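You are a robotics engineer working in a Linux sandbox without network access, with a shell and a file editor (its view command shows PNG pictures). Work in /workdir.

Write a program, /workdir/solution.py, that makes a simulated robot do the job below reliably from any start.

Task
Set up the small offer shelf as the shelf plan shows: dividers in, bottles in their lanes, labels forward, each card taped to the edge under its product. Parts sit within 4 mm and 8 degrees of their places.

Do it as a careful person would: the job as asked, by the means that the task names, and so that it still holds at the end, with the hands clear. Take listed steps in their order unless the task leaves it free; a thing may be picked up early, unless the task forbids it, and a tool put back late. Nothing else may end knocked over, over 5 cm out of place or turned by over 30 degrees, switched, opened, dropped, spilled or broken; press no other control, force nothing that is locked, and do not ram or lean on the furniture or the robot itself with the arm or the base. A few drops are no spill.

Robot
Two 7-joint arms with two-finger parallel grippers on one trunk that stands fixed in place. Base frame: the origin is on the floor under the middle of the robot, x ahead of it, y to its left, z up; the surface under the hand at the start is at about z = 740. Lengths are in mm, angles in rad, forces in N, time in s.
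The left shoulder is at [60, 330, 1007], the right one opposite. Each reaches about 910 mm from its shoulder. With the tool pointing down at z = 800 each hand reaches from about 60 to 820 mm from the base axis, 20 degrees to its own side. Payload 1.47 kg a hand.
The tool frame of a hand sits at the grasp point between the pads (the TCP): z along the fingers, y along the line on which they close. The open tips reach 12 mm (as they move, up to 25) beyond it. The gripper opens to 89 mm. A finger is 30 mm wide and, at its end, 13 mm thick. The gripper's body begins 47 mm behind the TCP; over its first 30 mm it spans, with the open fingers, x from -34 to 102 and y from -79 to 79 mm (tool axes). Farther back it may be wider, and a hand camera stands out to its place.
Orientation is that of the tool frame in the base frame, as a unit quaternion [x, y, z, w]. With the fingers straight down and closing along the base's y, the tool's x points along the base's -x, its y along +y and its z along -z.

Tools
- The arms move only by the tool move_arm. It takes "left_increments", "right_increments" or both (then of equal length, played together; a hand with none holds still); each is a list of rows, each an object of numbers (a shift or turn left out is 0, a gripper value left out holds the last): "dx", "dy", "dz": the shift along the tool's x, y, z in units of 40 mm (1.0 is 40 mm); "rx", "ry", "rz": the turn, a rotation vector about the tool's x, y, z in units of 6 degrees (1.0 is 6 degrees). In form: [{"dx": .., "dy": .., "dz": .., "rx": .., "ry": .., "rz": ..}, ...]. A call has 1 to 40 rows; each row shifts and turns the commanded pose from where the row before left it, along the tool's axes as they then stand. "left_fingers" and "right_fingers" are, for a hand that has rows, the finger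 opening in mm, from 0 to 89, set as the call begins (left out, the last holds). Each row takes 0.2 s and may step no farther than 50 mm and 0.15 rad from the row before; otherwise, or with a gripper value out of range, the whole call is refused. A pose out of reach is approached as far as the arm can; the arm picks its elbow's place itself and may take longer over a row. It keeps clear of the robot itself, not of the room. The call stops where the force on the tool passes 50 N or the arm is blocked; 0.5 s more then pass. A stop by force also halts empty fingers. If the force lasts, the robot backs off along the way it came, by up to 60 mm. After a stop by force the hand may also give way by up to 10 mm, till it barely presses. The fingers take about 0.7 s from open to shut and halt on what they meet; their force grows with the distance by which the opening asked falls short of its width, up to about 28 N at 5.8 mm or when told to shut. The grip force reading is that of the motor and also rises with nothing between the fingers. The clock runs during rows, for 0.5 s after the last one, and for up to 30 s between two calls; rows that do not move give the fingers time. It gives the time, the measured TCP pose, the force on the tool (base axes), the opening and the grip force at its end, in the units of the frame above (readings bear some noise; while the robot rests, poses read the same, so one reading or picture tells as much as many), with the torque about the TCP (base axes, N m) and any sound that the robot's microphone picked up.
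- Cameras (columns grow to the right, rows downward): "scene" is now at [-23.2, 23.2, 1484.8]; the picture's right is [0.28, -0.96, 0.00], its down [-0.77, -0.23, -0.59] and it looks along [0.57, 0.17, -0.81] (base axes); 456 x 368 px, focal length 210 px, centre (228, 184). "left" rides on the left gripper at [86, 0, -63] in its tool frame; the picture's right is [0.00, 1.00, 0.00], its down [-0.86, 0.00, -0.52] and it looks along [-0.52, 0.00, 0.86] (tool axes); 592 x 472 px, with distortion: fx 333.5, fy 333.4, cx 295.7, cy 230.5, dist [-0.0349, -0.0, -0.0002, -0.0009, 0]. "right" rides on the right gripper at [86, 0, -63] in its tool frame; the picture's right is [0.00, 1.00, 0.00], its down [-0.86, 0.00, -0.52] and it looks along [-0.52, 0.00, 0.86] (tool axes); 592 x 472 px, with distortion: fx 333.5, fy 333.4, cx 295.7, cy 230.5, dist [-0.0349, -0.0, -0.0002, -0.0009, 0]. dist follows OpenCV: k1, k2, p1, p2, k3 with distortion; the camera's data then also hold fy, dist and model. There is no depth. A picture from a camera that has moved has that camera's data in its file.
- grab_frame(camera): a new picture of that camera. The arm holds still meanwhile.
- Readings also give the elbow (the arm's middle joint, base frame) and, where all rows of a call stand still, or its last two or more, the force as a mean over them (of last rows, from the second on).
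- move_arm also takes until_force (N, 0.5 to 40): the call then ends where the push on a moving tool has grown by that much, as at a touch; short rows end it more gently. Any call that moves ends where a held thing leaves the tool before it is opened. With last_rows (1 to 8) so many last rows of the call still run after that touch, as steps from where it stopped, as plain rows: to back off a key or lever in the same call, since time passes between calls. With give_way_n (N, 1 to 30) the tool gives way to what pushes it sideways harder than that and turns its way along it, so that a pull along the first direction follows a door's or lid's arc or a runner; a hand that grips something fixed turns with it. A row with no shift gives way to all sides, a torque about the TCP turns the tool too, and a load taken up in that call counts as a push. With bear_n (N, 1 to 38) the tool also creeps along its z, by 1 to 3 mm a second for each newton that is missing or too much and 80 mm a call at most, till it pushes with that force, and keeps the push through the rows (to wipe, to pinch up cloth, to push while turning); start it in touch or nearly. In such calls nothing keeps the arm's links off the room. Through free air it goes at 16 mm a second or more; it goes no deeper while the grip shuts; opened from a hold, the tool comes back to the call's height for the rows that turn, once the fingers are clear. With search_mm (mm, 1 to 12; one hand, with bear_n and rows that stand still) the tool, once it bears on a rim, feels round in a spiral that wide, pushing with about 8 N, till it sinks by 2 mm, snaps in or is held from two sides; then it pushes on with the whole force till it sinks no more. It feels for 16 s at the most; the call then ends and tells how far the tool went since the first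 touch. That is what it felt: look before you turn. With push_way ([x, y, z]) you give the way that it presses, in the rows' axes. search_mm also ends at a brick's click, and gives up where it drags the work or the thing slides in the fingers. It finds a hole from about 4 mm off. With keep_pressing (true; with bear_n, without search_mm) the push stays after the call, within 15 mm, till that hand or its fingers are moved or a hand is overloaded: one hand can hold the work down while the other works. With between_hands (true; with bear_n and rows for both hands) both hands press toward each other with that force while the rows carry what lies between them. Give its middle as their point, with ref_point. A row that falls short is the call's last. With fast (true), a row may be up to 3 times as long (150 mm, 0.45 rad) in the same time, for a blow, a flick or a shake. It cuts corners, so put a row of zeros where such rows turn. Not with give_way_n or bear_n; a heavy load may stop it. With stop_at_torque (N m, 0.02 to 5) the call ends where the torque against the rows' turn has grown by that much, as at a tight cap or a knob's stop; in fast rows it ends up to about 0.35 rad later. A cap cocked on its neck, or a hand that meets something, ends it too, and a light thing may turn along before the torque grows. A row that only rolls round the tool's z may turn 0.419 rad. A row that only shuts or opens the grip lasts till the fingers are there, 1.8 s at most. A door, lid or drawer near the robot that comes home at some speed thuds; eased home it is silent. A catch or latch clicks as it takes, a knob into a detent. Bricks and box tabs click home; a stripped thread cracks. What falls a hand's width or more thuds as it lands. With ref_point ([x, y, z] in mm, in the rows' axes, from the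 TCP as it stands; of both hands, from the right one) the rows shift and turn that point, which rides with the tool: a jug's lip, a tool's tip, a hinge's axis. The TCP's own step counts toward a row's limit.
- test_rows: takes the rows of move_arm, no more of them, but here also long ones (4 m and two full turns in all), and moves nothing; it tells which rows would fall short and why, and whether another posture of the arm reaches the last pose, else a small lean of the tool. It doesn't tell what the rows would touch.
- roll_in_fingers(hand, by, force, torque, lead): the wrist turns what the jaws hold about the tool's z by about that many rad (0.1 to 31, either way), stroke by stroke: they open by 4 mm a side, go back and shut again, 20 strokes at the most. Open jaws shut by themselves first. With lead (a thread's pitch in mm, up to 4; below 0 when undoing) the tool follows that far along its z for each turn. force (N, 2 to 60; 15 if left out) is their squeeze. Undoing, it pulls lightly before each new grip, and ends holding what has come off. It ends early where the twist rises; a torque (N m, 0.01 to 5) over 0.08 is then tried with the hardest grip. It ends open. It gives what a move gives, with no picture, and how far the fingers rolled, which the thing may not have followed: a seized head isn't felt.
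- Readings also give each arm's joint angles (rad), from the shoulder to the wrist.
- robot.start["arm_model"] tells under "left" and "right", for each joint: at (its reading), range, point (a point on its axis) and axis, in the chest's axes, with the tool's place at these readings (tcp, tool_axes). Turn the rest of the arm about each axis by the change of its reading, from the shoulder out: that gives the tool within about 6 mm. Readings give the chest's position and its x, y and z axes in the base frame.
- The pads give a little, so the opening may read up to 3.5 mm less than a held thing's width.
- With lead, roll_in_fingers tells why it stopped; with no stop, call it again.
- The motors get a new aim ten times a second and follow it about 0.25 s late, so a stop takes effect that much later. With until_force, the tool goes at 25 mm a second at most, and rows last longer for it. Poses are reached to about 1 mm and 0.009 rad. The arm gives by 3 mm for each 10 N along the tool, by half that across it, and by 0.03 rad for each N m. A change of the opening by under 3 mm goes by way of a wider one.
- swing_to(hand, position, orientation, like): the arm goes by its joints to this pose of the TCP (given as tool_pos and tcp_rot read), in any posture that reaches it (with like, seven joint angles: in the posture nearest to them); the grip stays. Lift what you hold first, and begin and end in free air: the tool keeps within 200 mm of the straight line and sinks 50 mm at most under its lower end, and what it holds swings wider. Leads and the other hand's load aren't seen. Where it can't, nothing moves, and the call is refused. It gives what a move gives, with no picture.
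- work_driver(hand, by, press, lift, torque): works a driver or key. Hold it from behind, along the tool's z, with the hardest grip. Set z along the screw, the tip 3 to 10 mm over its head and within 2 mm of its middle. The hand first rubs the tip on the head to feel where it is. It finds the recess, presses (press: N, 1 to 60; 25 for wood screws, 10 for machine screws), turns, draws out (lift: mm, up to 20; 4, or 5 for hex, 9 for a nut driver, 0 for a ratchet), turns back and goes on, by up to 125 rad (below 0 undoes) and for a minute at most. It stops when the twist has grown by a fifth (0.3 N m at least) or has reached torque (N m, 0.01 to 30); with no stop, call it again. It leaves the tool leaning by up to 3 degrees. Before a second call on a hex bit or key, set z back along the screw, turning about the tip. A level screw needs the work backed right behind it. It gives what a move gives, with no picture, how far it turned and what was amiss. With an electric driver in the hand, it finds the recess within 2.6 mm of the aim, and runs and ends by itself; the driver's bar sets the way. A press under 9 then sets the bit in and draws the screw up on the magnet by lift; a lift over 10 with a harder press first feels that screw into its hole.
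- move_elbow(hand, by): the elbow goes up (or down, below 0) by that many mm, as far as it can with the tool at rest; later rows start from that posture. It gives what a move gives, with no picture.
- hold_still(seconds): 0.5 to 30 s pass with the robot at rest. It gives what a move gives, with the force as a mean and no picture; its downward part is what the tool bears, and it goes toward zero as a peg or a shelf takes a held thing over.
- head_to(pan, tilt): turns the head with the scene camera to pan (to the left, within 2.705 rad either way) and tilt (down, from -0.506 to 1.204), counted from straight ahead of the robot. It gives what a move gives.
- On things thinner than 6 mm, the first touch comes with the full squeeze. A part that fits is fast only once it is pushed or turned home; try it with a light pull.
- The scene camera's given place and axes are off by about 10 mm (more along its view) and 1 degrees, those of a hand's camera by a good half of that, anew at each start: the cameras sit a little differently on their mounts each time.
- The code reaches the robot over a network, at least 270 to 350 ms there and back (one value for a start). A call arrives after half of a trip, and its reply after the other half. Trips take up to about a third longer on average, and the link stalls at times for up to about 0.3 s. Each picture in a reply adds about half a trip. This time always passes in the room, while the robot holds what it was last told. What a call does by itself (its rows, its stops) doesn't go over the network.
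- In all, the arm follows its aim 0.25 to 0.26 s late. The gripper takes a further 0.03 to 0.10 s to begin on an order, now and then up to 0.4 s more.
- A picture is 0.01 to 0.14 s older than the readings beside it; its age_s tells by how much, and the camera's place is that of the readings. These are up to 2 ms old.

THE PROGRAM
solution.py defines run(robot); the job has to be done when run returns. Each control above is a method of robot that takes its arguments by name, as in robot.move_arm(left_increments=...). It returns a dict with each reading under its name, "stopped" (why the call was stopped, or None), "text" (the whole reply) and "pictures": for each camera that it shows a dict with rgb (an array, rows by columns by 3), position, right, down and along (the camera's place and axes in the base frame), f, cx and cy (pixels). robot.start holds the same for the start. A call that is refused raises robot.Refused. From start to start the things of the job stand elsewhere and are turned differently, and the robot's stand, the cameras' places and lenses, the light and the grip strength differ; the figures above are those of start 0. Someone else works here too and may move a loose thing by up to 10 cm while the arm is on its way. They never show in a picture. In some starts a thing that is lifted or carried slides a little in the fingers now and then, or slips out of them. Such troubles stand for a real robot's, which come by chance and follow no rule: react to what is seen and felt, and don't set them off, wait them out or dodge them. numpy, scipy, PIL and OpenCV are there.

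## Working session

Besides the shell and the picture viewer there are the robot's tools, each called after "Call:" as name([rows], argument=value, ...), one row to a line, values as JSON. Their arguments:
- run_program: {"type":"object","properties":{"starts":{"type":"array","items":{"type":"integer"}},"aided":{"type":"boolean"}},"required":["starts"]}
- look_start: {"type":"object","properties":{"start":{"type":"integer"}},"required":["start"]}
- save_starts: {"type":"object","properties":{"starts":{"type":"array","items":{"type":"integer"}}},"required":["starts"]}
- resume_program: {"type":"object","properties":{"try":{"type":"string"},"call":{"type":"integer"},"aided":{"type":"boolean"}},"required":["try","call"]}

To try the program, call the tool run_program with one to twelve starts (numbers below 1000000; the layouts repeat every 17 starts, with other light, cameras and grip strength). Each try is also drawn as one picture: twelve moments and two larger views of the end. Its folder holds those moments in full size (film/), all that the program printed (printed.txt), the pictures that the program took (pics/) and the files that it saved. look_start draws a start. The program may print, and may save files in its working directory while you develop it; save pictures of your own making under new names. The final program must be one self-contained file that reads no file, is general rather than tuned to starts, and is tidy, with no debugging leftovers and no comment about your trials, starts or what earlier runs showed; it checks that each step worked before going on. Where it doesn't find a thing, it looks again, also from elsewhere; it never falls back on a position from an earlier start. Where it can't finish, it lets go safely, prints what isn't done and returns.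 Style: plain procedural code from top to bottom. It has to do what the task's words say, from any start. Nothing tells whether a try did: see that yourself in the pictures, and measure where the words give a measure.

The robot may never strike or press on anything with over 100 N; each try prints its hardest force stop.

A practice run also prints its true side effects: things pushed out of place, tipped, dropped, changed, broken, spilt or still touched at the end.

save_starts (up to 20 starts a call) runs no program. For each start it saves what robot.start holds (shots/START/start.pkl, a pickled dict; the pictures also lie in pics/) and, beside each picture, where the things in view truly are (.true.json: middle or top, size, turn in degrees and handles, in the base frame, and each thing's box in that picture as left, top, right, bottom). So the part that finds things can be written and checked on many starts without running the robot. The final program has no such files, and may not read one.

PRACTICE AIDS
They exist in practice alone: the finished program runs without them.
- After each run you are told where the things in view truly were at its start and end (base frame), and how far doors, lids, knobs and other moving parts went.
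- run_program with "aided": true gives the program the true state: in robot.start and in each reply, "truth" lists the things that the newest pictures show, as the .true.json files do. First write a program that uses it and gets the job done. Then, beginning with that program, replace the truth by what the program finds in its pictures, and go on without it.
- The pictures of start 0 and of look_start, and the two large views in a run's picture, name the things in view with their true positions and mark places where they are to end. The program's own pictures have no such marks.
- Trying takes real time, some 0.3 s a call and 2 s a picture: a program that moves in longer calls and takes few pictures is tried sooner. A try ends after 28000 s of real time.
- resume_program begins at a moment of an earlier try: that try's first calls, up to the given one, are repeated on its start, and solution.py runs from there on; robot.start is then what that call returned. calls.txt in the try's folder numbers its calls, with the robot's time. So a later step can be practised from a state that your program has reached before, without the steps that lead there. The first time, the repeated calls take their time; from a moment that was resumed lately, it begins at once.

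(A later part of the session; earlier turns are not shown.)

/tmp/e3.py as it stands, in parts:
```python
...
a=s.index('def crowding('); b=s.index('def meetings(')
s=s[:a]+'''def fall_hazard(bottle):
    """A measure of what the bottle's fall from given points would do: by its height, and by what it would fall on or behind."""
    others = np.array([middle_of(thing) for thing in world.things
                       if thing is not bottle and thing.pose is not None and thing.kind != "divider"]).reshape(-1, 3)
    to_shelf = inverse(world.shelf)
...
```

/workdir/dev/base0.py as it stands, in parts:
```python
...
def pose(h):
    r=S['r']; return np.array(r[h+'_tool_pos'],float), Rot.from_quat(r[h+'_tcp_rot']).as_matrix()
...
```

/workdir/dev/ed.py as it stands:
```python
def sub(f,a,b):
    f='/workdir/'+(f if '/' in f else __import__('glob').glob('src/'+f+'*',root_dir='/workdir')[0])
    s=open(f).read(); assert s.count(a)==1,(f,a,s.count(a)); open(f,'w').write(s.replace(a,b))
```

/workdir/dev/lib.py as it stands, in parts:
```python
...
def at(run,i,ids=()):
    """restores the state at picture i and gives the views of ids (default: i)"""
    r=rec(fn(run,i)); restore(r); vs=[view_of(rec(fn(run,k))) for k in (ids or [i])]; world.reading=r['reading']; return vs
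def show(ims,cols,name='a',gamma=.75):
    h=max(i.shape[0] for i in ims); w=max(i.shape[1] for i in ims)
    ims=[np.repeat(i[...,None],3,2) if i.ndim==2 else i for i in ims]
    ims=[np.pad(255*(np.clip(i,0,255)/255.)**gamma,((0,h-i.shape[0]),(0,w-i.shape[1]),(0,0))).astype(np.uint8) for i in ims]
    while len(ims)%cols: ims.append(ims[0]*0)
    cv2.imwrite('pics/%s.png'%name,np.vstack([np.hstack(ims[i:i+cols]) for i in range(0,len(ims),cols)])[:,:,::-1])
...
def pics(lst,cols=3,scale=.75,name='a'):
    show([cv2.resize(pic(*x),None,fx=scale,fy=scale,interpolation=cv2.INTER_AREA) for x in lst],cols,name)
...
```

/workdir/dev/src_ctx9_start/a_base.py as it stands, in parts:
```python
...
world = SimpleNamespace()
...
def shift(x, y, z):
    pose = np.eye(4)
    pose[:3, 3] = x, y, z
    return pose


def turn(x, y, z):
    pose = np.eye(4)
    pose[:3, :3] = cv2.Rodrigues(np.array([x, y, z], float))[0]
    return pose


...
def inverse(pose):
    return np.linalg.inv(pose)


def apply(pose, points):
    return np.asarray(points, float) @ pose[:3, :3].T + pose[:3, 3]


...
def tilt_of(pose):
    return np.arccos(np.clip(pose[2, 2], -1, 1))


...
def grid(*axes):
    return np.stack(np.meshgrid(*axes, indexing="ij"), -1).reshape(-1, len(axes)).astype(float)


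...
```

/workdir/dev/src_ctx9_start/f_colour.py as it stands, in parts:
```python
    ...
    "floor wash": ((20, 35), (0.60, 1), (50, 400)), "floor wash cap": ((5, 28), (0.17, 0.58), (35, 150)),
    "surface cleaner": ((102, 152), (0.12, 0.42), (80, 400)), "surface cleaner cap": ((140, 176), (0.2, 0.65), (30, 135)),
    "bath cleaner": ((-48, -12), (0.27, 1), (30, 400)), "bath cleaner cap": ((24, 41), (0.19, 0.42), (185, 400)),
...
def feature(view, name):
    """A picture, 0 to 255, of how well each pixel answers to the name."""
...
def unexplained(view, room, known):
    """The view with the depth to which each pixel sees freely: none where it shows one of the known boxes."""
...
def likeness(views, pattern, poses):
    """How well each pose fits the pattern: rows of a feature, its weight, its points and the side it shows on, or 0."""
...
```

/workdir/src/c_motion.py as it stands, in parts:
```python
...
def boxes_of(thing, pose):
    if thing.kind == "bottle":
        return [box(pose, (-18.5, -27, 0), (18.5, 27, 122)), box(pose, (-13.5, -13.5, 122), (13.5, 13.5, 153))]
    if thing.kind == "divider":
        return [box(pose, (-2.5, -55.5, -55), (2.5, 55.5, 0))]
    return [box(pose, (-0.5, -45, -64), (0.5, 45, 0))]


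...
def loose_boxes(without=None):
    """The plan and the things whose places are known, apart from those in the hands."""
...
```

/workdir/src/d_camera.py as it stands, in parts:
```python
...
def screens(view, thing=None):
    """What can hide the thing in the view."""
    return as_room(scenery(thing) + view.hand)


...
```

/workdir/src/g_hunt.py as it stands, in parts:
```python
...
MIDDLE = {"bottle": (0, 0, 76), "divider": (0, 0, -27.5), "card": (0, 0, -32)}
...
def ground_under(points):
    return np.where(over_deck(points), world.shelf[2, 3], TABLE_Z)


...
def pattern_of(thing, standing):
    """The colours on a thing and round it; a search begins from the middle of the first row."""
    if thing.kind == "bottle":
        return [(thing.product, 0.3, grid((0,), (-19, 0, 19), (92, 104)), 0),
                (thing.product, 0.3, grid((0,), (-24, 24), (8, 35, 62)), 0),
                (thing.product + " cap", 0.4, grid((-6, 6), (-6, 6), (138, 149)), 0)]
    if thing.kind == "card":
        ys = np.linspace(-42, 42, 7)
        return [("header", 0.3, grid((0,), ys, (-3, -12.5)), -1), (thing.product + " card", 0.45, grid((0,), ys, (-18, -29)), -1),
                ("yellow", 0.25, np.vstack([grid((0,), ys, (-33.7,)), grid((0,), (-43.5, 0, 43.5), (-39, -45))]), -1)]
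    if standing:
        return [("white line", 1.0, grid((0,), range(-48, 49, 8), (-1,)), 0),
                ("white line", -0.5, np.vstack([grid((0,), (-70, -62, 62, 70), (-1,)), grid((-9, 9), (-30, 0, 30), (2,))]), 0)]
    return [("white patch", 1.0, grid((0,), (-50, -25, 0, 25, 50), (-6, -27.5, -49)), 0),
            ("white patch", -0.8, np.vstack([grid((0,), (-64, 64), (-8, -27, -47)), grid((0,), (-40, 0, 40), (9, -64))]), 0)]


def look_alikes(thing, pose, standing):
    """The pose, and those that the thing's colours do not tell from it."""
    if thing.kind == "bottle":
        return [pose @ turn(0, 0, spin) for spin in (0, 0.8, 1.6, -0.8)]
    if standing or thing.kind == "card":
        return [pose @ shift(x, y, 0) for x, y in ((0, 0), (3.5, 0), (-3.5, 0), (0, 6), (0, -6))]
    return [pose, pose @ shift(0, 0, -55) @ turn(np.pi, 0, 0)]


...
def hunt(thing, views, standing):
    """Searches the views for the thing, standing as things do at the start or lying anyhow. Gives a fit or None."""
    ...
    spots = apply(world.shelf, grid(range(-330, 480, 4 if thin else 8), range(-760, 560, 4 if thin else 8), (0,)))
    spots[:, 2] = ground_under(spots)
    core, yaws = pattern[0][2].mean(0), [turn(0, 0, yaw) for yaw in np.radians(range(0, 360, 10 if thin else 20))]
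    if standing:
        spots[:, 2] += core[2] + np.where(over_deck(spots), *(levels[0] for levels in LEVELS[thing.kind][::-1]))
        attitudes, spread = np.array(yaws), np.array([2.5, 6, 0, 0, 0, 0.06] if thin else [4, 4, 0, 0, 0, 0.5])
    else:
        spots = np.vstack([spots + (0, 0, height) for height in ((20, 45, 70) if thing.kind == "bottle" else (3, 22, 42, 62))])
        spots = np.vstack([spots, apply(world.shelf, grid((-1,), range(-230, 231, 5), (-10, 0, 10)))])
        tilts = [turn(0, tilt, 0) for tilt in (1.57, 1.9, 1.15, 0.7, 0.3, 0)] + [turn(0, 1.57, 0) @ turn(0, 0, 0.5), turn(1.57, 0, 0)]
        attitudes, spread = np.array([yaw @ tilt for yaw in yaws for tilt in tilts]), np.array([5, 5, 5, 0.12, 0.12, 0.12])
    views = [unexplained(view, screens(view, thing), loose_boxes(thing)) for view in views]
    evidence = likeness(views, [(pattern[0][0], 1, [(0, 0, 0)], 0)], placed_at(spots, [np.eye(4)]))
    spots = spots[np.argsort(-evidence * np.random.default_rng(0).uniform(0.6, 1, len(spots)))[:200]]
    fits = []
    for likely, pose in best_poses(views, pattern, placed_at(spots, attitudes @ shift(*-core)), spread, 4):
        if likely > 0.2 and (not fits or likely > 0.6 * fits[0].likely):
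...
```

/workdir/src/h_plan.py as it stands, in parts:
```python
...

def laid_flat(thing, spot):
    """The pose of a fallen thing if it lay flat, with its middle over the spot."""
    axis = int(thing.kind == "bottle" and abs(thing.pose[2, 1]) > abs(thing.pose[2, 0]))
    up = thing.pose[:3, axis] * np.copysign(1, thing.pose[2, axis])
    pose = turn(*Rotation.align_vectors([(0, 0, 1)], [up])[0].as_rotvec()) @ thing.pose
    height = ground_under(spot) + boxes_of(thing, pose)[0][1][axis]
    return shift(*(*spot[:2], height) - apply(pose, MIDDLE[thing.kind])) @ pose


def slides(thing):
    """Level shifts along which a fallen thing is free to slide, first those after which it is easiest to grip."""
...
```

```bash
cd /workdir; cat dev/lib.py dev/ed.py dev/x_drop.py; cat /tmp/cfg.py
```

```text
import pickle,glob,sys,time,os,json
os.chdir('/workdir')
exec(''.join(open(f).read() for f in sorted(glob.glob('src/[a-z]_*.py'))))
np.set_printoptions(precision=1,suppress=True,linewidth=170)
def note(*a): pass
world.mount={k:np.zeros(6) for k in ('left','right','scene')}; world.unseen=[]; world.cast={}; world.things=[]; world.load=dict.fromkeys(HANDS); world.grasp=dict.fromkeys(HANDS); world.stands=[]; world.snags=[]; world.plan=None; world.shelf=None
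load_arms(pickle.load(open('shots/0/start.pkl','rb')))
def fn(run,i): return 'runs/%s/v%03d.pkl'%(run,i)
def rec(f):
    r=pickle.load(open(f,'rb')); r['picture']['rgb']=cv2.imdecode(r['picture']['rgb'],1); r['file']=f; return r
def restore(r):
    for k,v in r.items():
        if k not in ('picture','camera','truth','call','tag','file'): setattr(world,k,v)
def view_of(r,bal=True):
    keep=getattr(world,'reading',None); world.reading=r['reading']
    v=make_view(r['camera'],r['picture']); v.rec=r
    return balance(v) if bal and world.shelf is not None else v
def at(run,i,ids=()):
    """restores the state at picture i and gives the views of ids (default: i)"""
    r=rec(fn(run,i)); restore(r); vs=[view_of(rec(fn(run,k))) for k in (ids or [i])]; world.reading=r['reading']; return vs
def show(ims,cols,name='a',gamma=.75):
    h=max(i.shape[0] for i in ims); w=max(i.shape[1] for i in ims)
    ims=[np.repeat(i[...,None],3,2) if i.ndim==2 else i for i in ims]
    ims=[np.pad(255*(np.clip(i,0,255)/255.)**gamma,((0,h-i.shape[0]),(0,w-i.shape[1]),(0,0))).astype(np.uint8) for i in ims]
    while len(ims)%cols: ims.append(ims[0]*0)
    cv2.imwrite('pics/%s.png'%name,np.vstack([np.hstack(ims[i:i+cols]) for i in range(0,len(ims),cols)])[:,:,::-1])
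def face(v,T,ys,zs,img=None):
    Z,Y=np.meshgrid(zs,ys,indexing='ij'); P=np.stack([0*Y,Y,Z],-1)
    return sample(v.rgb if img is None else img,project(v,apply(T,P)))
def pic(run,i):
    r=rec(fn(run,i)); im=r['picture']['rgb'].astype(np.float32); im=im*200/np.percentile(im,90)
    im=np.ascontiguousarray(im); cv2.putText(im,'%s v%d %s'%(run[4:],i,r['camera'][0]),(5,16),0,.55,(255,0,255),2); return im
def pics(lst,cols=3,scale=.75,name='a'):
    show([cv2.resize(pic(*x),None,fx=scale,fy=scale,interpolation=cv2.INTER_AREA) for x in lst],cols,name)
def truths(r):
    T=r['truth']; return (T['things'] if isinstance(T,dict) else T) or []
def tpose(t,deck=844.4):
    yaw=np.radians(t['yaw']); c=t['centre']
    if 'bottle' in t['name']: return upright(c[0],c[1],740 if c[2]<818 else deck if abs(c[2]-921)<1.1 else c[2]-76.5,yaw+np.pi/2)
    if 'divider' in t['name']: return upright(c[0],c[1],803 if c[2]==775 else deck+43 if c[2]==860 else c[2]+27.5,yaw)
    return upright(c[0],c[1],c[2]+32,yaw+np.pi/2)
def tthing(t):
    return SimpleNamespace(kind=t['name'].split()[-1],product=next((p for p in PRODUCTS if p in t['name']),None),pose=tpose(t),truth=t,views=[])
def tthings(r): return [tthing(t) for t in truths(r) if t['name'].split()[-1] in('bottle','divider','card')]
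def overlay(v,t,pose,zoom=3,half=70,room=None):
    c=project(v,apply(pose,(0,0,85 if t.kind=='bottle' else -30))).astype(int); im=np.pad(v.rgb,((300,300),(300,300),(0,0)))
    c=np.clip(c,-100,(690,570)); o=c-half
    im=cv2.resize(im[o[1]+300:o[1]+300+2*half,o[0]+300:o[0]+300+2*half],None,fx=zoom,fy=zoom,interpolation=cv2.INTER_CUBIC)
    for rows,_ in outlines(t,v,pose):
        for p in project(v,apply(pose,rows[:,:3])): cv2.circle(im,tuple((((p-o+.5)*zoom-.5)*16).astype(int).tolist()),14,(255,0,0),-1,8,4)
    return im
def state(run,call,v):
    """restores the state at a trouble, with the reading made from the aims"""
    at(run,v); s=pickle.load(open('runs/%s/s%03d.pkl'%(run,call),'rb')); restore(s); return s['focus']
def put(hand,pose):
    world.reading=dict(world.reading); world.aim[hand]=pose
    world.reading[hand+'_tool_pos']=pose[:3,3]; world.reading[hand+'_tcp_rot']=Rotation.from_matrix(pose[:3,:3]).as_quat(); world.reading[hand+'_joint angles']=easy_joints(hand,pose)
def goal_for(t):
    return next(p for p in open_places() if (p.kind,p.product)==(t.kind,t.product))
def try_plan(t,goal=None,n=10,many=False):
    goal=goal_for(t).pose if goal is None else goal
    for h in HANDS: put(h,park_pose(h))
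    t0=time.time(); legs=plan_move(t,goal,many); print(name_of(t),apply(inverse(world.shelf),middle_of(t)),'tilt',round(np.degrees(tilt_of(t.pose))),'legs',len(legs),'%.1fs'%(time.time()-t0))
    for c,hand,g,end in legs[:n]:
        start=backed_off(hand,reach_for(hand,t,t.pose,g)); t0=time.time()
        w=way_to(hand,start,g.width+g.play) is not None; cc=end is None or can_carry(hand,t,g,end)
        print('   %.2f'%c,hand,g.width,g.pose[:3,3],g.pose[:3,2].round(1),None if end is None else (apply(inverse(world.shelf),end[:3,3]),round(np.degrees(tilt_of(end)))),w,cc,'%.1fs'%(time.time()-t0))
        if w and cc: return legs
    return legs
def sub(f,a,b):
    f='/workdir/'+(f if '/' in f else __import__('glob').glob('src/'+f+'*',root_dir='/workdir')[0])
    s=open(f).read(); assert s.count(a)==1,(f,a,s.count(a)); open(f,'w').write(s.replace(a,b))


# ---- development only: lets things fall on purpose, to practise the recovery
DROP = dict(rng=None, n=0, armed=False)
_carry_way, _play, _set_down, _next_move = carry_way, play, set_down, next_move
def set_down(hand, place):
    if DROP['rng'] is None: DROP['rng'] = np.random.default_rng(int(abs(world.shelf[0, 3] * 1000)) + SEED)
    t = world.load[hand]
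    fresh = not getattr(t, 'dropped', 0)
    DROP['armed'] = t.kind == KIND and fresh and DROP['n'] < MOST and DROP['rng'].random() < CHANCE
    return _set_down(hand, place)
def play(hand, poses, fingers=None, rest=2, **options):
    if DROP['armed'] and world.load[hand] is not None:
        DROP['armed'] = False; DROP['n'] += 1; t = world.load[hand]; t.dropped = 1
        k = int(DROP['rng'].random() ** POWER * len(poses))
        if KIND == 'bottle':
            up = [i for i, p in enumerate(poses) if (p @ inverse(world.grasp[hand].pose))[2, 3] > TABLE_Z + 60]
            k = int(DROP['rng'].choice(up)) if up else k
        _play(hand, poses[:k], None, 0 if k else 1)
        print('DROP c%d' % LOG['calls'], name_of(t), apply(inverse(world.shelf), load_pose(hand)[:3, 3]).round(), k, len(poses))
        _play(hand, poses[k:k + 2], world.grasp[hand].width + 9, 3)
        raise RuntimeError('dropped on purpose')
    return _play(hand, poses, fingers, rest, **options)
def next_move():
    t, p = _next_move()
    if t is not None and t.kind not in KINDS: raise KeyError('enough; open: %s' % [name_of(p) for p in open_places() if p.kind in KINDS])
    return t, p
_holds = holds
def holds(hand):
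    return _holds(hand) and world.opening[hand] < 1
KIND, KINDS, CHANCE, MOST, POWER, SEED = 'bottle', ('divider', 'bottle', 'card'), 0.2, 1, 1.5, 0
```

```bash
cd /workdir; export OMP_NUM_THREADS=1 OPENBLAS_NUM_THREADS=1; cp -r src dev/src_ctx10_start; grep -n "locate" runs/*/printed.txt | grep bottle | head -70; cat dev/t_fall.py | head -60
```

```text
runs/021_start10/printed.txt:1:  v13 locate toilet gel bottle no
runs/021_start10/printed.txt:5:  v19 locate toilet gel bottle ([361.0, 131.0, 816.0], 0)
runs/021_start11/printed.txt:26:  v100 locate toilet gel bottle ([492.0, -69.0, 920.0], 0)
runs/021_start13/printed.txt:12:  v70 locate toilet gel bottle ([271.0, 367.0, 816.0], 0)
runs/021_start13/printed.txt:15:  v91 locate surface cleaner bottle ([346.0, 365.0, 816.0], 0)
runs/021_start2/printed.txt:5:  v65 locate toilet gel bottle ([490.0, -120.0, 816.0], 0)
runs/021_start2/printed.txt:13:  v128 locate floor wash bottle ([564.0, 5.0, 921.0], 0)
runs/021_start3/printed.txt:3:  v96 locate floor wash bottle ([650.0, 266.0, 756.0], 91)
runs/021_start4/printed.txt:3:  v82 locate bath cleaner bottle ([540.0, 104.0, 816.0], 0)
runs/021_start5/printed.txt:28:  v91 locate toilet gel bottle ([465.0, -6.0, 921.0], 0)
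runs/021_start8/printed.txt:5:  v61 locate bath cleaner bottle ([700.0, 76.0, 816.0], 0)
runs/023_start22/printed.txt:3:  v93 locate toilet gel bottle no
runs/023_start22/printed.txt:4:  v96 locate toilet gel bottle no
runs/023_start22/printed.txt:5:  v99 locate toilet gel bottle no
runs/023_start22/printed.txt:6:  v102 locate toilet gel bottle no
runs/023_start22/printed.txt:7:  v105 locate toilet gel bottle no
runs/023_start22/printed.txt:8:  v108 locate toilet gel bottle no
runs/023_start22/printed.txt:9:  v111 locate toilet gel bottle no
runs/023_start22/printed.txt:10:  v114 locate toilet gel bottle no
runs/023_start22/printed.txt:12:  v130 locate toilet gel bottle no
runs/023_start22/printed.txt:13:  v133 locate toilet gel bottle no
runs/023_start22/printed.txt:14:  v136 locate toilet gel bottle no
runs/023_start22/printed.txt:15:  v139 locate toilet gel bottle no
runs/023_start22/printed.txt:16:  v142 locate toilet gel bottle no
runs/023_start22/printed.txt:17:  v145 locate toilet gel bottle no
runs/023_start22/printed.txt:18:  v148 locate toilet gel bottle no
runs/023_start22/printed.txt:19:  v151 locate toilet gel bottle no
runs/023_start22/printed.txt:21:  v156 locate bath cleaner bottle ([288.0, 224.0, 816.0], 0)
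runs/023_start25/printed.txt:2:  v100 locate bath cleaner bottle ([582.0, -163.0, 921.0], 0)
runs/026_start35/printed.txt:10:  v95 locate toilet gel bottle ([528.0, 291.0, 816.0], 0)
runs/026_start35/printed.txt:12:  v120 locate bath cleaner bottle ([341.0, 182.0, 816.0], 0)
runs/026_start35/printed.txt:14:  v143 locate floor wash bottle ([735.0, 374.0, 816.0], 0)
runs/026_start43/printed.txt:1:  v13 locate bath cleaner bottle no
runs/026_start43/printed.txt:2:  v16 locate bath cleaner bottle no
runs/026_start43/printed.txt:7:  v19 locate bath cleaner bottle no
runs/026_start43/printed.txt:12:  v22 locate bath cleaner bottle no
runs/026_start43/printed.txt:17:  v25 locate bath cleaner bottle no
runs/026_start43/printed.txt:19:  v28 locate bath cleaner bottle ([319.0, 390.0, 816.0], 0)
runs/026_start45/printed.txt:3:  v117 locate surface cleaner bottle ([287.0, 407.0, 816.0], 0)
runs/029_start53/printed.txt:4:  v57 locate bath cleaner bottle ([465.0, 15.0, 816.0], 0)
runs/029_start53/printed.txt:6:  v73 locate toilet gel bottle ([397.0, 114.0, 816.0], 0)
runs/029_start53/printed.txt:9:  v86 locate toilet gel bottle no
runs/029_start53/printed.txt:10:  v89 locate toilet gel bottle ([647.0, 120.0, 758.0], 90)
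runs/029_start53/printed.txt:11:  v93 locate toilet gel bottle ([547.0, 181.0, 758.0], 90)
runs/029_start57/printed.txt:5:  v57 locate surface cleaner bottle no
runs/029_start57/printed.txt:6:  v60 locate surface cleaner bottle no
runs/029_start57/printed.txt:7:  v63 locate surface cleaner bottle no
runs/029_start57/printed.txt:8:  v66 locate surface cleaner bottle no
runs/029_start57/printed.txt:9:  v69 locate surface cleaner bottle no
runs/029_start57/printed.txt:10:  v72 locate surface cleaner bottle ([476.0, 64.0, 859.0], 89)
runs/029_start59/printed.txt:4:  v73 locate toilet gel bottle ([423.0, 63.0, 757.0], 91)
runs/029_start60/printed.txt:3:  v81 locate toilet gel bottle ([372.0, -44.0, 816.0], 0)
exec(open('dev/lib.py').read())
import copy
kind=sys.argv[1]; seeds=[int(x) for x in sys.argv[2:]] if len(sys.argv)>4 else range(int(sys.argv[2]),int(sys.argv[3]))
runs=[r[5:] for r in sorted(glob.glob('runs/02[01]_*'))+sorted(glob.glob('runs/019_*')) if os.path.exists(r+'/survey.pkl')]
def park(h): put(h,park_pose(h)); world.opening[h]=40
def setup(seed):
    rng=np.random.default_rng(seed); run=runs[seed%len(runs)]
    at(run,16); restore(pickle.load(open('runs/%s/survey.pkl'%run,'rb'))); world.snags=[]
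    for h in HANDS: park(h)
    world.things=[t for t in world.things if t.pose is not None]
    k=rng.integers(0,5) if kind=='divider' else rng.integers(5,13)
    used=[]
    order=world.places[:5]+[world.places[5+i] for i in (3,7,2,6,1,5,0,4)]
    for p in order[:k+1]:
        c=[t for t in world.things if (t.kind,t.product)==(p.kind,p.product) and not any(t is u for u in used)]
        if not c: continue
        t=c[rng.integers(len(c))]; used.append(t); home=t.pose; t.pose=p.pose.copy()
    room=as_room(scenery(t)[1:]); balls=thing_balls(t); balls=np.vstack([balls,(balls[::2]+balls[1::2])/2, thing_balls(t)*(0,1,1,1)])
    for _ in range(999):
        u=rng.random()**2.5; xy=home[:2,3]*(1-u)+p.pose[:2,3]*u+rng.normal(size=2)*45
        g=float(ground_under(np.array([*xy,0]))); 
        pose=upright(*xy,g+(2.5 if kind=='divider' else 18.3),rng.random()*6.3)@turn(0,np.pi/2*rng.choice((-1,1)),0)@shift(*-np.array(MIDDLE[kind]))
        if gaps(carried(balls,[shift(0,0,1)@pose]),room).min()>0.5: break
    t.pose=pose
    return run,t,p
def play_out(t,p):
    log=[]
    for n in range(5):
        leg=choose_leg(t,p.pose)
        if leg is None: return False,log
        hand,g,end=leg
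        if end is None:
            world.load[hand],world.grasp[hand]=t,g; put(hand,shift(0,0,45)@t.pose@g.pose); world.reading[hand+'_width']=world.opening[hand]=g.width; o=OTHER[hand]
            for place,g2 in itertools.islice(meetings(hand,p.pose),12):
                if way_to(hand,place@g.pose) is not None: break
            else: world.load[hand]=None; return False,log+['no meeting']
            put(hand,place@g.pose)
            if way_to(o,backed_off(o,place@g2.pose),29) is None: world.load[hand]=None; return False,log+['no way to meeting']
            put(o,place@g2.pose); world.load[hand]=None; world.load[o],world.grasp[o]=t,g2; world.reading[o+'_width']=world.opening[o]=5
            world.opening[hand]=g.width+12; put(hand,backed_off(hand,world.aim[hand]))
            if way_to(hand,park_pose(hand)) is None: world.load[o]=None; return False,log+['no way to park']
            park(hand)
            end=next((e for e in [p.pose,p.pose@turn(0,0,np.pi)]+stopovers(t,p.pose[:3,3]) if effort(o,t,e,g2,obstacles(),False)<np.inf),None)
            ok=end is not None and way_to(o,entry(t,end,obstacles())@g2.pose) is not None
            world.load[o]=None; park(o)
            if not ok: return False,log+['no way after meeting']
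            log.append('%s>%s %s %s'%(hand[0],o[0],g.pose[:3,3].round(),g2.pose[:3,3].round()))
        else: log.append('%s w%d %s'%(hand[0],g.width,'stand' if stands(end) else 'lie'))
        t.pose=end.copy()
        if sits(t,p): return True,log
    return False,log
if __name__=='__main__':
  for seed in seeds:
    run,t,p=setup(seed); pos=apply(inverse(world.shelf),middle_of(t)); ax=(inverse(world.shelf)@t.pose)[:2,2]; t0=time.time()
    ok,log=play_out(t,p); print(seed,run[4:],'OK  ' if ok else 'FAIL',pos.round(),ax,log,'%.0fs'%(time.time()-t0),flush=True)
```

```bash
cd /workdir; export OMP_NUM_THREADS=1 OPENBLAS_NUM_THREADS=1; cat > dev/t_hunt.py <<'E'
exec(open('dev/lib.py').read())
CASES=[('029_start57',i,ids,'surface cleaner',(474,66,861)) for i,ids in ((57,range(55,58)),(60,range(55,61)),(63,range(55,64)),(66,range(58,67)),(69,range(61,70)),(72,range(64,73)))]+[
 ('029_start53',86,range(84,87),'toilet gel',(648,120,758)),('029_start53',89,range(84,90),'toilet gel',(648,120,758)),('029_start53',89,range(87,90),'toilet gel',(648,120,758)),('029_start53',93,range(91,94),'toilet gel',(547,181,758)),
 ('029_start59',73,range(71,74),'toilet gel',(423,63,757)),('021_start3',96,range(94,97),'floor wash',(650,266,756))]
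def case(c):
    run,i,ids,prod,mid=c
    vs=at(run,i,list(ids)); t=next(t for t in world.things if t.kind=='bottle' and t.product==prod and t.pose is None)
    return vs,t,np.array(mid,float)
if __name__=='__main__':
  for c in CASES:
    vs,t,mid=case(c); t0=time.time(); f=hunt(t,vs,False); d=world.dbg
    print(c[0],c[1],len(vs),'FOUND' if f else 'no   ',d and ('%.2f %.2f'%(d.share,d.likely),(apply(d.pose,MIDDLE['bottle'])-mid).round(),round(np.degrees(tilt_of(d.pose))),d.pose[2,:3].round(2),d.expected),'%.1fs'%(time.time()-t0),flush=True)
E
python3 dev/t_hunt.py
```

```text
029_start57 57 3 no    ('0.34 0.59', array([-26.,   1., -34.]), 37, array([-0.2,  0.6,  0.8]), array([94, 59])) 6.1s
029_start57 60 6 no    ('0.25 0.71', array([-17., -14., -57.]), 24, array([-0.4, -0.1,  0.9]), array([120, 111,  35,  27,  41])) 9.3s
029_start57 63 9 no    ('0.27 0.64', array([-25.,  19., -25.]), 42, array([ 0. , -0.7,  0.8]), array([137, 113,  96,  84,  39])) 12.0s
029_start57 66 9 no    ('0.25 0.64', array([ -9.,  -4., -40.]), 23, array([-0.4,  0.1,  0.9]), array([125, 144, 121,  51,  32])) 11.8s
029_start57 69 9 no    ('0.24 0.53', array([ -8.,  -3., -33.]), 8, array([-0.1,  0. ,  1. ]), array([127,  71, 133,  51,  33])) 11.6s
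029_start57 72 9 FOUND ('0.50 0.65', array([ 2., -2., -2.]), 89, array([-1. , -0.2,  0. ]), array([120,  62,  96,  51])) 8.0s
029_start53 86 3 no    ('0.38 0.23', array([-46.,  11.,  -7.]), 90, array([0.3, 1. , 0. ]), array([102,  87, 100])) 6.4s
029_start53 89 6 FOUND ('0.83 0.23', array([-1.,  0., -0.]), 90, array([-1. , -0.1,  0. ]), array([116, 130,  77, 104, 131])) 10.5s
029_start53 89 3 FOUND ('0.78 0.23', array([-1.,  0., -0.]), 90, array([-1., -0.,  0.]), array([104, 131,  73])) 5.4s
029_start53 93 3 FOUND ('0.82 0.48', array([-0.,  0.,  0.]), 90, array([-1. , -0.1, -0. ]), array([105, 117,  96])) 4.8s
029_start59 73 3 FOUND ('0.72 0.71', array([ 0., -0.,  0.]), 91, array([-1.,  0., -0.]), array([123, 141, 116])) 5.4s
021_start3 96 3 FOUND ('0.71 0.77', array([-0., -1., -0.]), 91, array([-1. , -0.1, -0. ]), array([137, 119,  75])) 5.5s
```

```bash
cd /workdir; export OMP_NUM_THREADS=1 OPENBLAS_NUM_THREADS=1; python3 -c "
exec(open('dev/lib.py').read())
pics([('029_start57',i) for i in (55,56,57,70,71,72)],3,.9)"
```

```text
(no output)
```

View /workdir/pics/a.png

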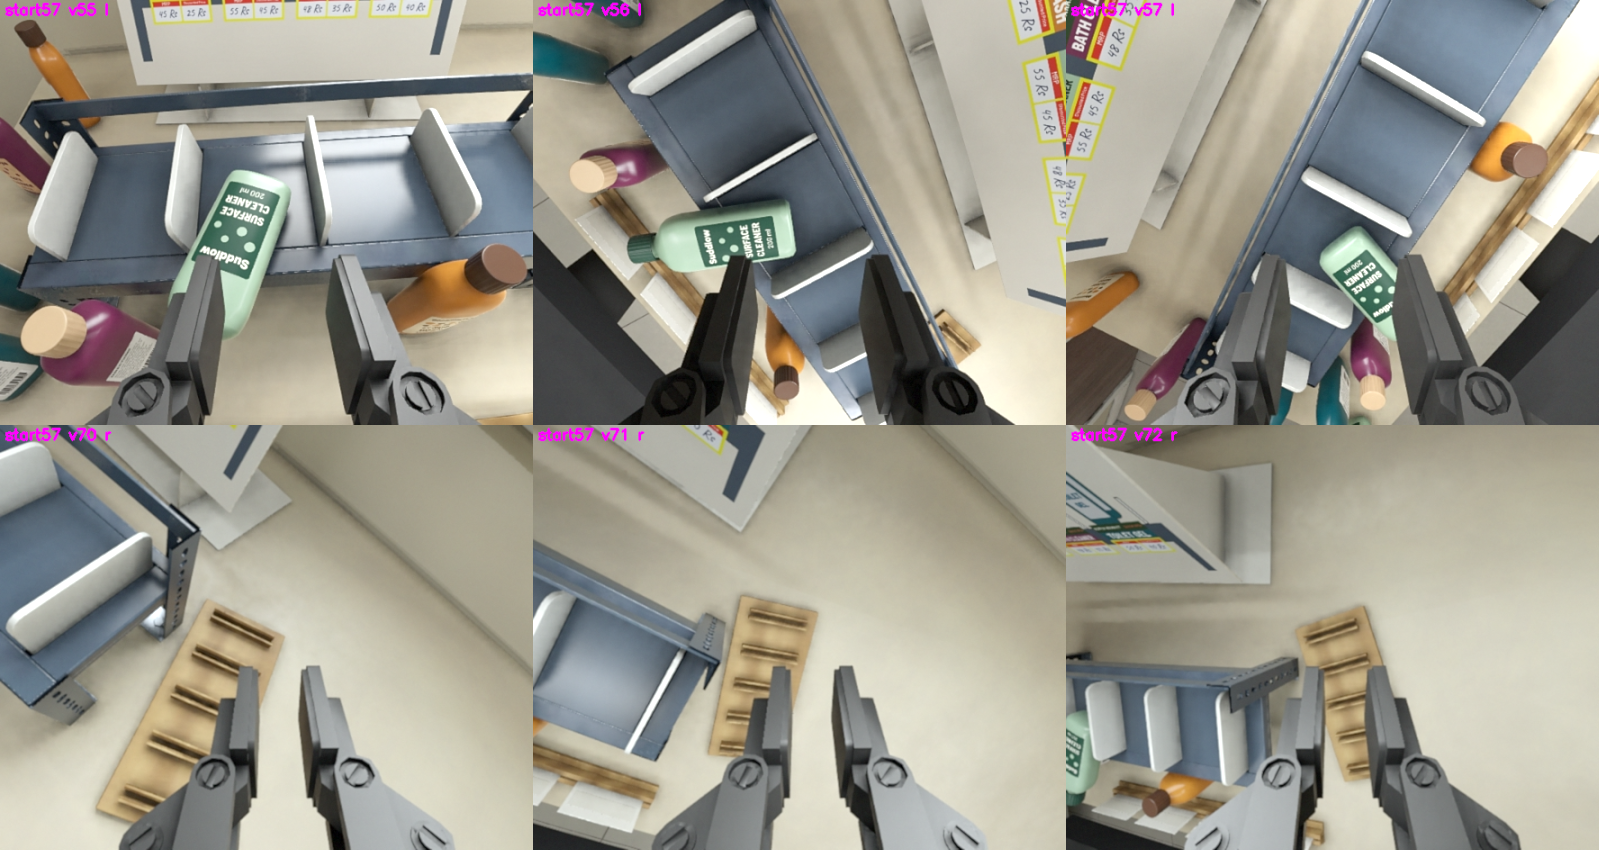

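```bash
cd /workdir; export OMP_NUM_THREADS=1 OPENBLAS_NUM_THREADS=1; python3 - <<'E'
exec(open('dev/ed.py').read())
sub('g_hunt','''        return [(thing.product, 0.3, grid((0,), (-19, 0, 19), (92, 104)), 0),
                (thing.product, 0.3, grid((0,), (-24, 24), (8, 35, 62)), 0),
                (thing.product + " cap", 0.4, grid((-6, 6), (-6, 6), (138, 149)), 0)]
''','''        pattern = [(thing.product, 0.3, grid((0,), (-19, 0, 19), (92, 104)), 0),
                   (thing.product, 0.3, grid((0,), (-24, 24), (8, 35, 62)), 0),
                   (thing.product + " cap", 0.4, grid((-6, 6), (-6, 6), (138, 149)), 0)]
        around = np.vstack([grid((0,), (-42, 42), (10, 55, 100)), grid((0,), (-18, 0, 18), (-16,)), grid((0,), (-26, 26), (146,))])
        return pattern if standing else pattern + [(thing.product, 0.15, grid((0,), (-14, 0, 14), (6,)), 0), (thing.product, -0.5, around, 0)]
''')
sub('g_hunt','''grid((-1,), range(-230, 231, 5), (-10, 0, 10)))])''','''grid(range(-57, 0, 8), range(-230, 231, 5), (-10, 0, 10, 20)))])''')
E
python3 dev/t_hunt.py
```

```text
029_start57 57 3 no    ('0.30 0.69', array([-32.,  -1., -25.]), 45, array([-0.5, -0.5,  0.7]), array([ 84, 100])) 4.9s
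029_start57 60 6 FOUND ('0.86 0.82', array([-1.,  1.,  2.]), 90, array([-1. , -0.1,  0. ]), array([143, 198, 134])) 8.6s
029_start57 63 9 FOUND ('0.82 0.87', array([-1.,  1.,  2.]), 89, array([-1. , -0.1,  0. ]), array([143, 198, 134, 181, 134])) 14.6s
029_start57 66 9 FOUND ('0.76 0.86', array([-1.,  1.,  2.]), 89, array([-1., -0.,  0.]), array([197, 133, 181, 133,  93])) 16.7s
029_start57 69 9 FOUND ('0.75 0.77', array([-1.,  2.,  1.]), 89, array([-1. , -0.1,  0. ]), array([180, 132, 134,  68,  94])) 13.9s
029_start57 72 9 FOUND ('0.72 0.66', array([-1.,  2.,  1.]), 89, array([-1. , -0.1,  0. ]), array([134,  65,  94,  47])) 12.0s
029_start53 86 3 FOUND ('0.85 0.36', array([-1.,  0.,  0.]), 90, array([-1. , -0.1,  0. ]), array([117, 130,  80])) 7.2s
029_start53 89 6 FOUND ('0.64 0.43', array([ 1., -1.,  3.]), 84, array([-1. , -0.1,  0.1]), array([119, 132,  90, 103, 134])) 13.6s
029_start53 89 3 FOUND ('0.60 0.46', array([ 2., -1.,  3.]), 83, array([-1. , -0.1,  0.1]), array([100, 135,  77])) 7.8s
029_start53 93 3 FOUND ('0.83 0.54', array([-0.,  0.,  0.]), 90, array([-1., -0.,  0.]), array([106, 118,  96])) 6.8s
029_start59 73 3 FOUND ('0.91 0.82', array([-1., -1.,  1.]), 90, array([1. , 0.1, 0. ]), array([121, 139, 115])) 6.1s
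021_start3 96 3 FOUND ('0.90 0.94', array([1., 1., 1.]), 89, array([ 1., -0.,  0.]), array([135, 118,  75])) 7.6s
```

```bash
cd /workdir; export OMP_NUM_THREADS=1 OPENBLAS_NUM_THREADS=1; cat > /tmp/a.py <<'E'
exec(open('dev/t_hunt.py').read().replace("__name__=='__main__'",'0'))
vs,t,mid=case(CASES[1]); T=hunt(t,vs,False).pose
vs,t,mid=case(CASES[0])
us=[unexplained(v,screens(v,t),loose_boxes(t)) for v in vs]; pat=pattern_of(t,False)
print(likeness(us,pat,T[None]),[likeness(us,[p],T[None]).round(2).tolist() for p in pat], apply(inverse(world.shelf),apply(T,(0,0,98))))
_bp=best_poses
def best_poses(*a):
    r=_bp(*a)
    for l,p in r: print('%.2f'%l,apply(p,MIDDLE['bottle'])-mid,p[:3,2])
    print(np.sort(np.linalg.norm(apply(inverse(T),a[2][:,:3]@(0,0,98,1))-(0,0,98),axis=1))[::144][:10])
    return r
hunt(t,vs,False)
show([feature(v,n) for n in ('surface cleaner','surface cleaner cap') for v in vs]+[v.rgb*(v.depth[...,None]>10) for v in us],3)
E
python3 /tmp/a.py
```

```text
[0.5] [[0.17], [0.13], [0.12], [0.11], [0.0]] [-17.7  84.3  18.8]
0.70 [-25.4  -0.3 -28.1] [0.6 0.  0.8]
0.67 [-5.9 -2.8 -0.4] [-0.9  0.4  0. ]
0.60 [-45.8   0.9 -21. ] [0.8 0.  0.5]
0.58 [-51.3  -7.4   0.9] [1.  0.1 0.2]
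[ 7.5  9.4 12.2 12.8 14.4 14.8 15.7 16.  16.1 16.8]
```

View /workdir/pics/a.png

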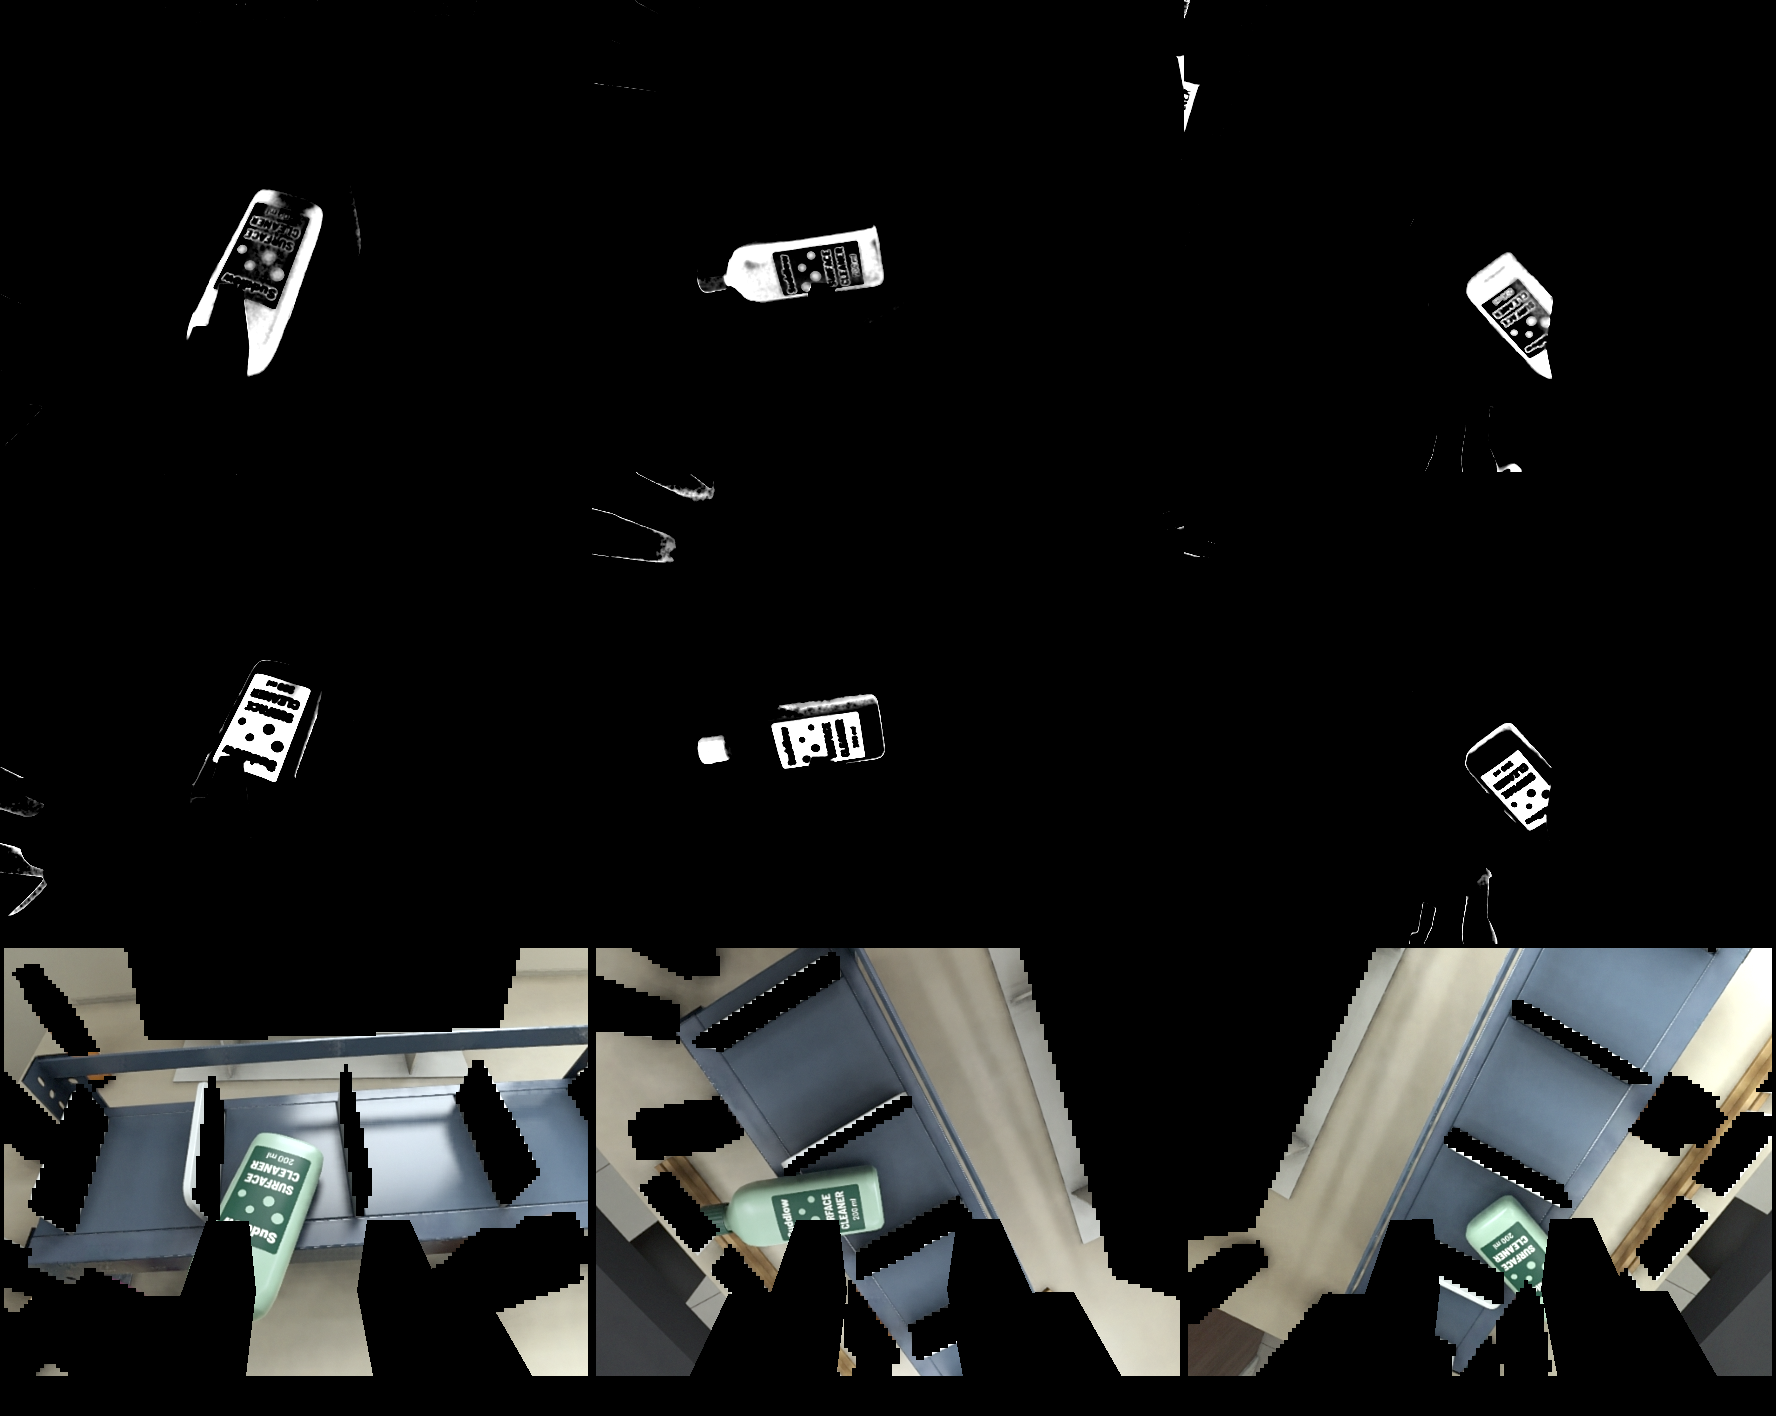

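```bash
cd /workdir; export OMP_NUM_THREADS=1 OPENBLAS_NUM_THREADS=1; python3 - <<'E'
exec(open('dev/ed.py').read())
sub('h_plan','''def laid_flat(thing, spot):
    """The pose of a fallen thing if it lay flat, with its middle over the spot."""
    axis = int(thing.kind == "bottle" and abs(thing.pose[2, 1]) > abs(thing.pose[2, 0]))
    up = thing.pose[:3, axis] * np.copysign(1, thing.pose[2, axis])
    pose = turn(*Rotation.align_vectors([(0, 0, 1)], [up])[0].as_rotvec()) @ thing.pose
    height = ground_under(spot) + boxes_of(thing, pose)[0][1][axis]
    return shift(*(*spot[:2], height) - apply(pose, MIDDLE[thing.kind])) @ pose


''','')
s=open('src/h_plan.py').read().replace('laid_flat(thing, ','laid_flat(thing, thing.pose, '); open('src/h_plan.py','w').write(s)
sub('g_hunt','''def look_alikes(thing, pose, standing):
    """The pose, and those that the thing's colours do not tell from it."""
    if thing.kind == "bottle":
        return [pose @ turn(0, 0, spin) for spin in (0, 0.8, 1.6, -0.8)]
''','''def laid_flat(thing, pose, spot):
    """The pose of a fallen thing if it lay flat, with its middle over the spot."""
    axis = int(thing.kind == "bottle" and abs(pose[2, 1]) > abs(pose[2, 0]))
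    pose = turn(*Rotation.align_vectors([(0, 0, 1)], [pose[:3, axis] * np.copysign(1, pose[2, axis])])[0].as_rotvec()) @ pose
    height = ground_under(spot) + boxes_of(thing, pose)[0][1][axis]
    return shift(*(*spot[:2], height) - apply(pose, MIDDLE[thing.kind])) @ pose


def look_alikes(thing, pose, standing):
    """The pose, and those that the thing's colours do not tell from it."""
    if thing.kind == "bottle":
        poses = [pose @ turn(0, 0, spin) for spin in (0, 0.8, 1.6, -0.8)]
        if tilt_of(pose) > 1:
            flat = laid_flat(thing, max(poses, key=lambda each: abs(each[2, 0])), apply(pose, (0, 0, 60))) @ shift(0, 0, 16)
            poses += [flat @ shift(0, 0, along) for along in (0, -9, 9)]
        return poses
''')
E
python3 dev/t_hunt.py
```

```text
029_start57 57 3 FOUND ('0.89 0.53', array([-1.,  1.,  3.]), 90, array([-1. , -0.1, -0. ]), array([143])) 7.1s
029_start57 60 6 FOUND ('0.86 0.82', array([-1.,  1.,  2.]), 90, array([-1. , -0.1,  0. ]), array([143, 197, 134])) 12.2s
029_start57 63 9 FOUND ('0.82 0.87', array([-1.,  1.,  2.]), 89, array([-1. , -0.1,  0. ]), array([143, 198, 134, 181, 134])) 21.9s
029_start57 66 9 FOUND ('0.76 0.86', array([-1.,  1.,  2.]), 89, array([-1., -0.,  0.]), array([197, 133, 181, 133,  93])) 21.7s
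029_start57 69 9 FOUND ('0.75 0.77', array([-1.,  2.,  1.]), 89, array([-1. , -0.1,  0. ]), array([180, 132, 134,  68,  94])) 23.6s
029_start57 72 9 FOUND ('0.72 0.66', array([-1.,  2.,  1.]), 89, array([-1. , -0.1,  0. ]), array([134,  65,  94,  47])) 15.1s
029_start53 86 3 FOUND ('0.85 0.36', array([-1.,  0.,  0.]), 90, array([-1. , -0.1,  0. ]), array([117, 130,  80])) 9.8s
029_start53 89 6 FOUND ('0.83 0.36', array([-1.,  0., -0.]), 90, array([-1. , -0.1,  0. ]), array([116, 130,  77, 104, 131])) 19.6s
029_start53 89 3 FOUND ('0.78 0.38', array([-1.,  0., -0.]), 90, array([-1., -0.,  0.]), array([104, 131,  73])) 10.1s
029_start53 93 3 FOUND ('0.83 0.54', array([-0.,  0.,  0.]), 90, array([-1., -0.,  0.]), array([106, 118,  96])) 9.5s
029_start59 73 3 FOUND ('0.91 0.82', array([-1., -1.,  1.]), 90, array([1. , 0.1, 0. ]), array([121, 139, 115])) 8.7s
021_start3 96 3 FOUND ('0.90 0.94', array([1., 1., 1.]), 89, array([ 1., -0.,  0.]), array([135, 118,  75])) 8.2s
```

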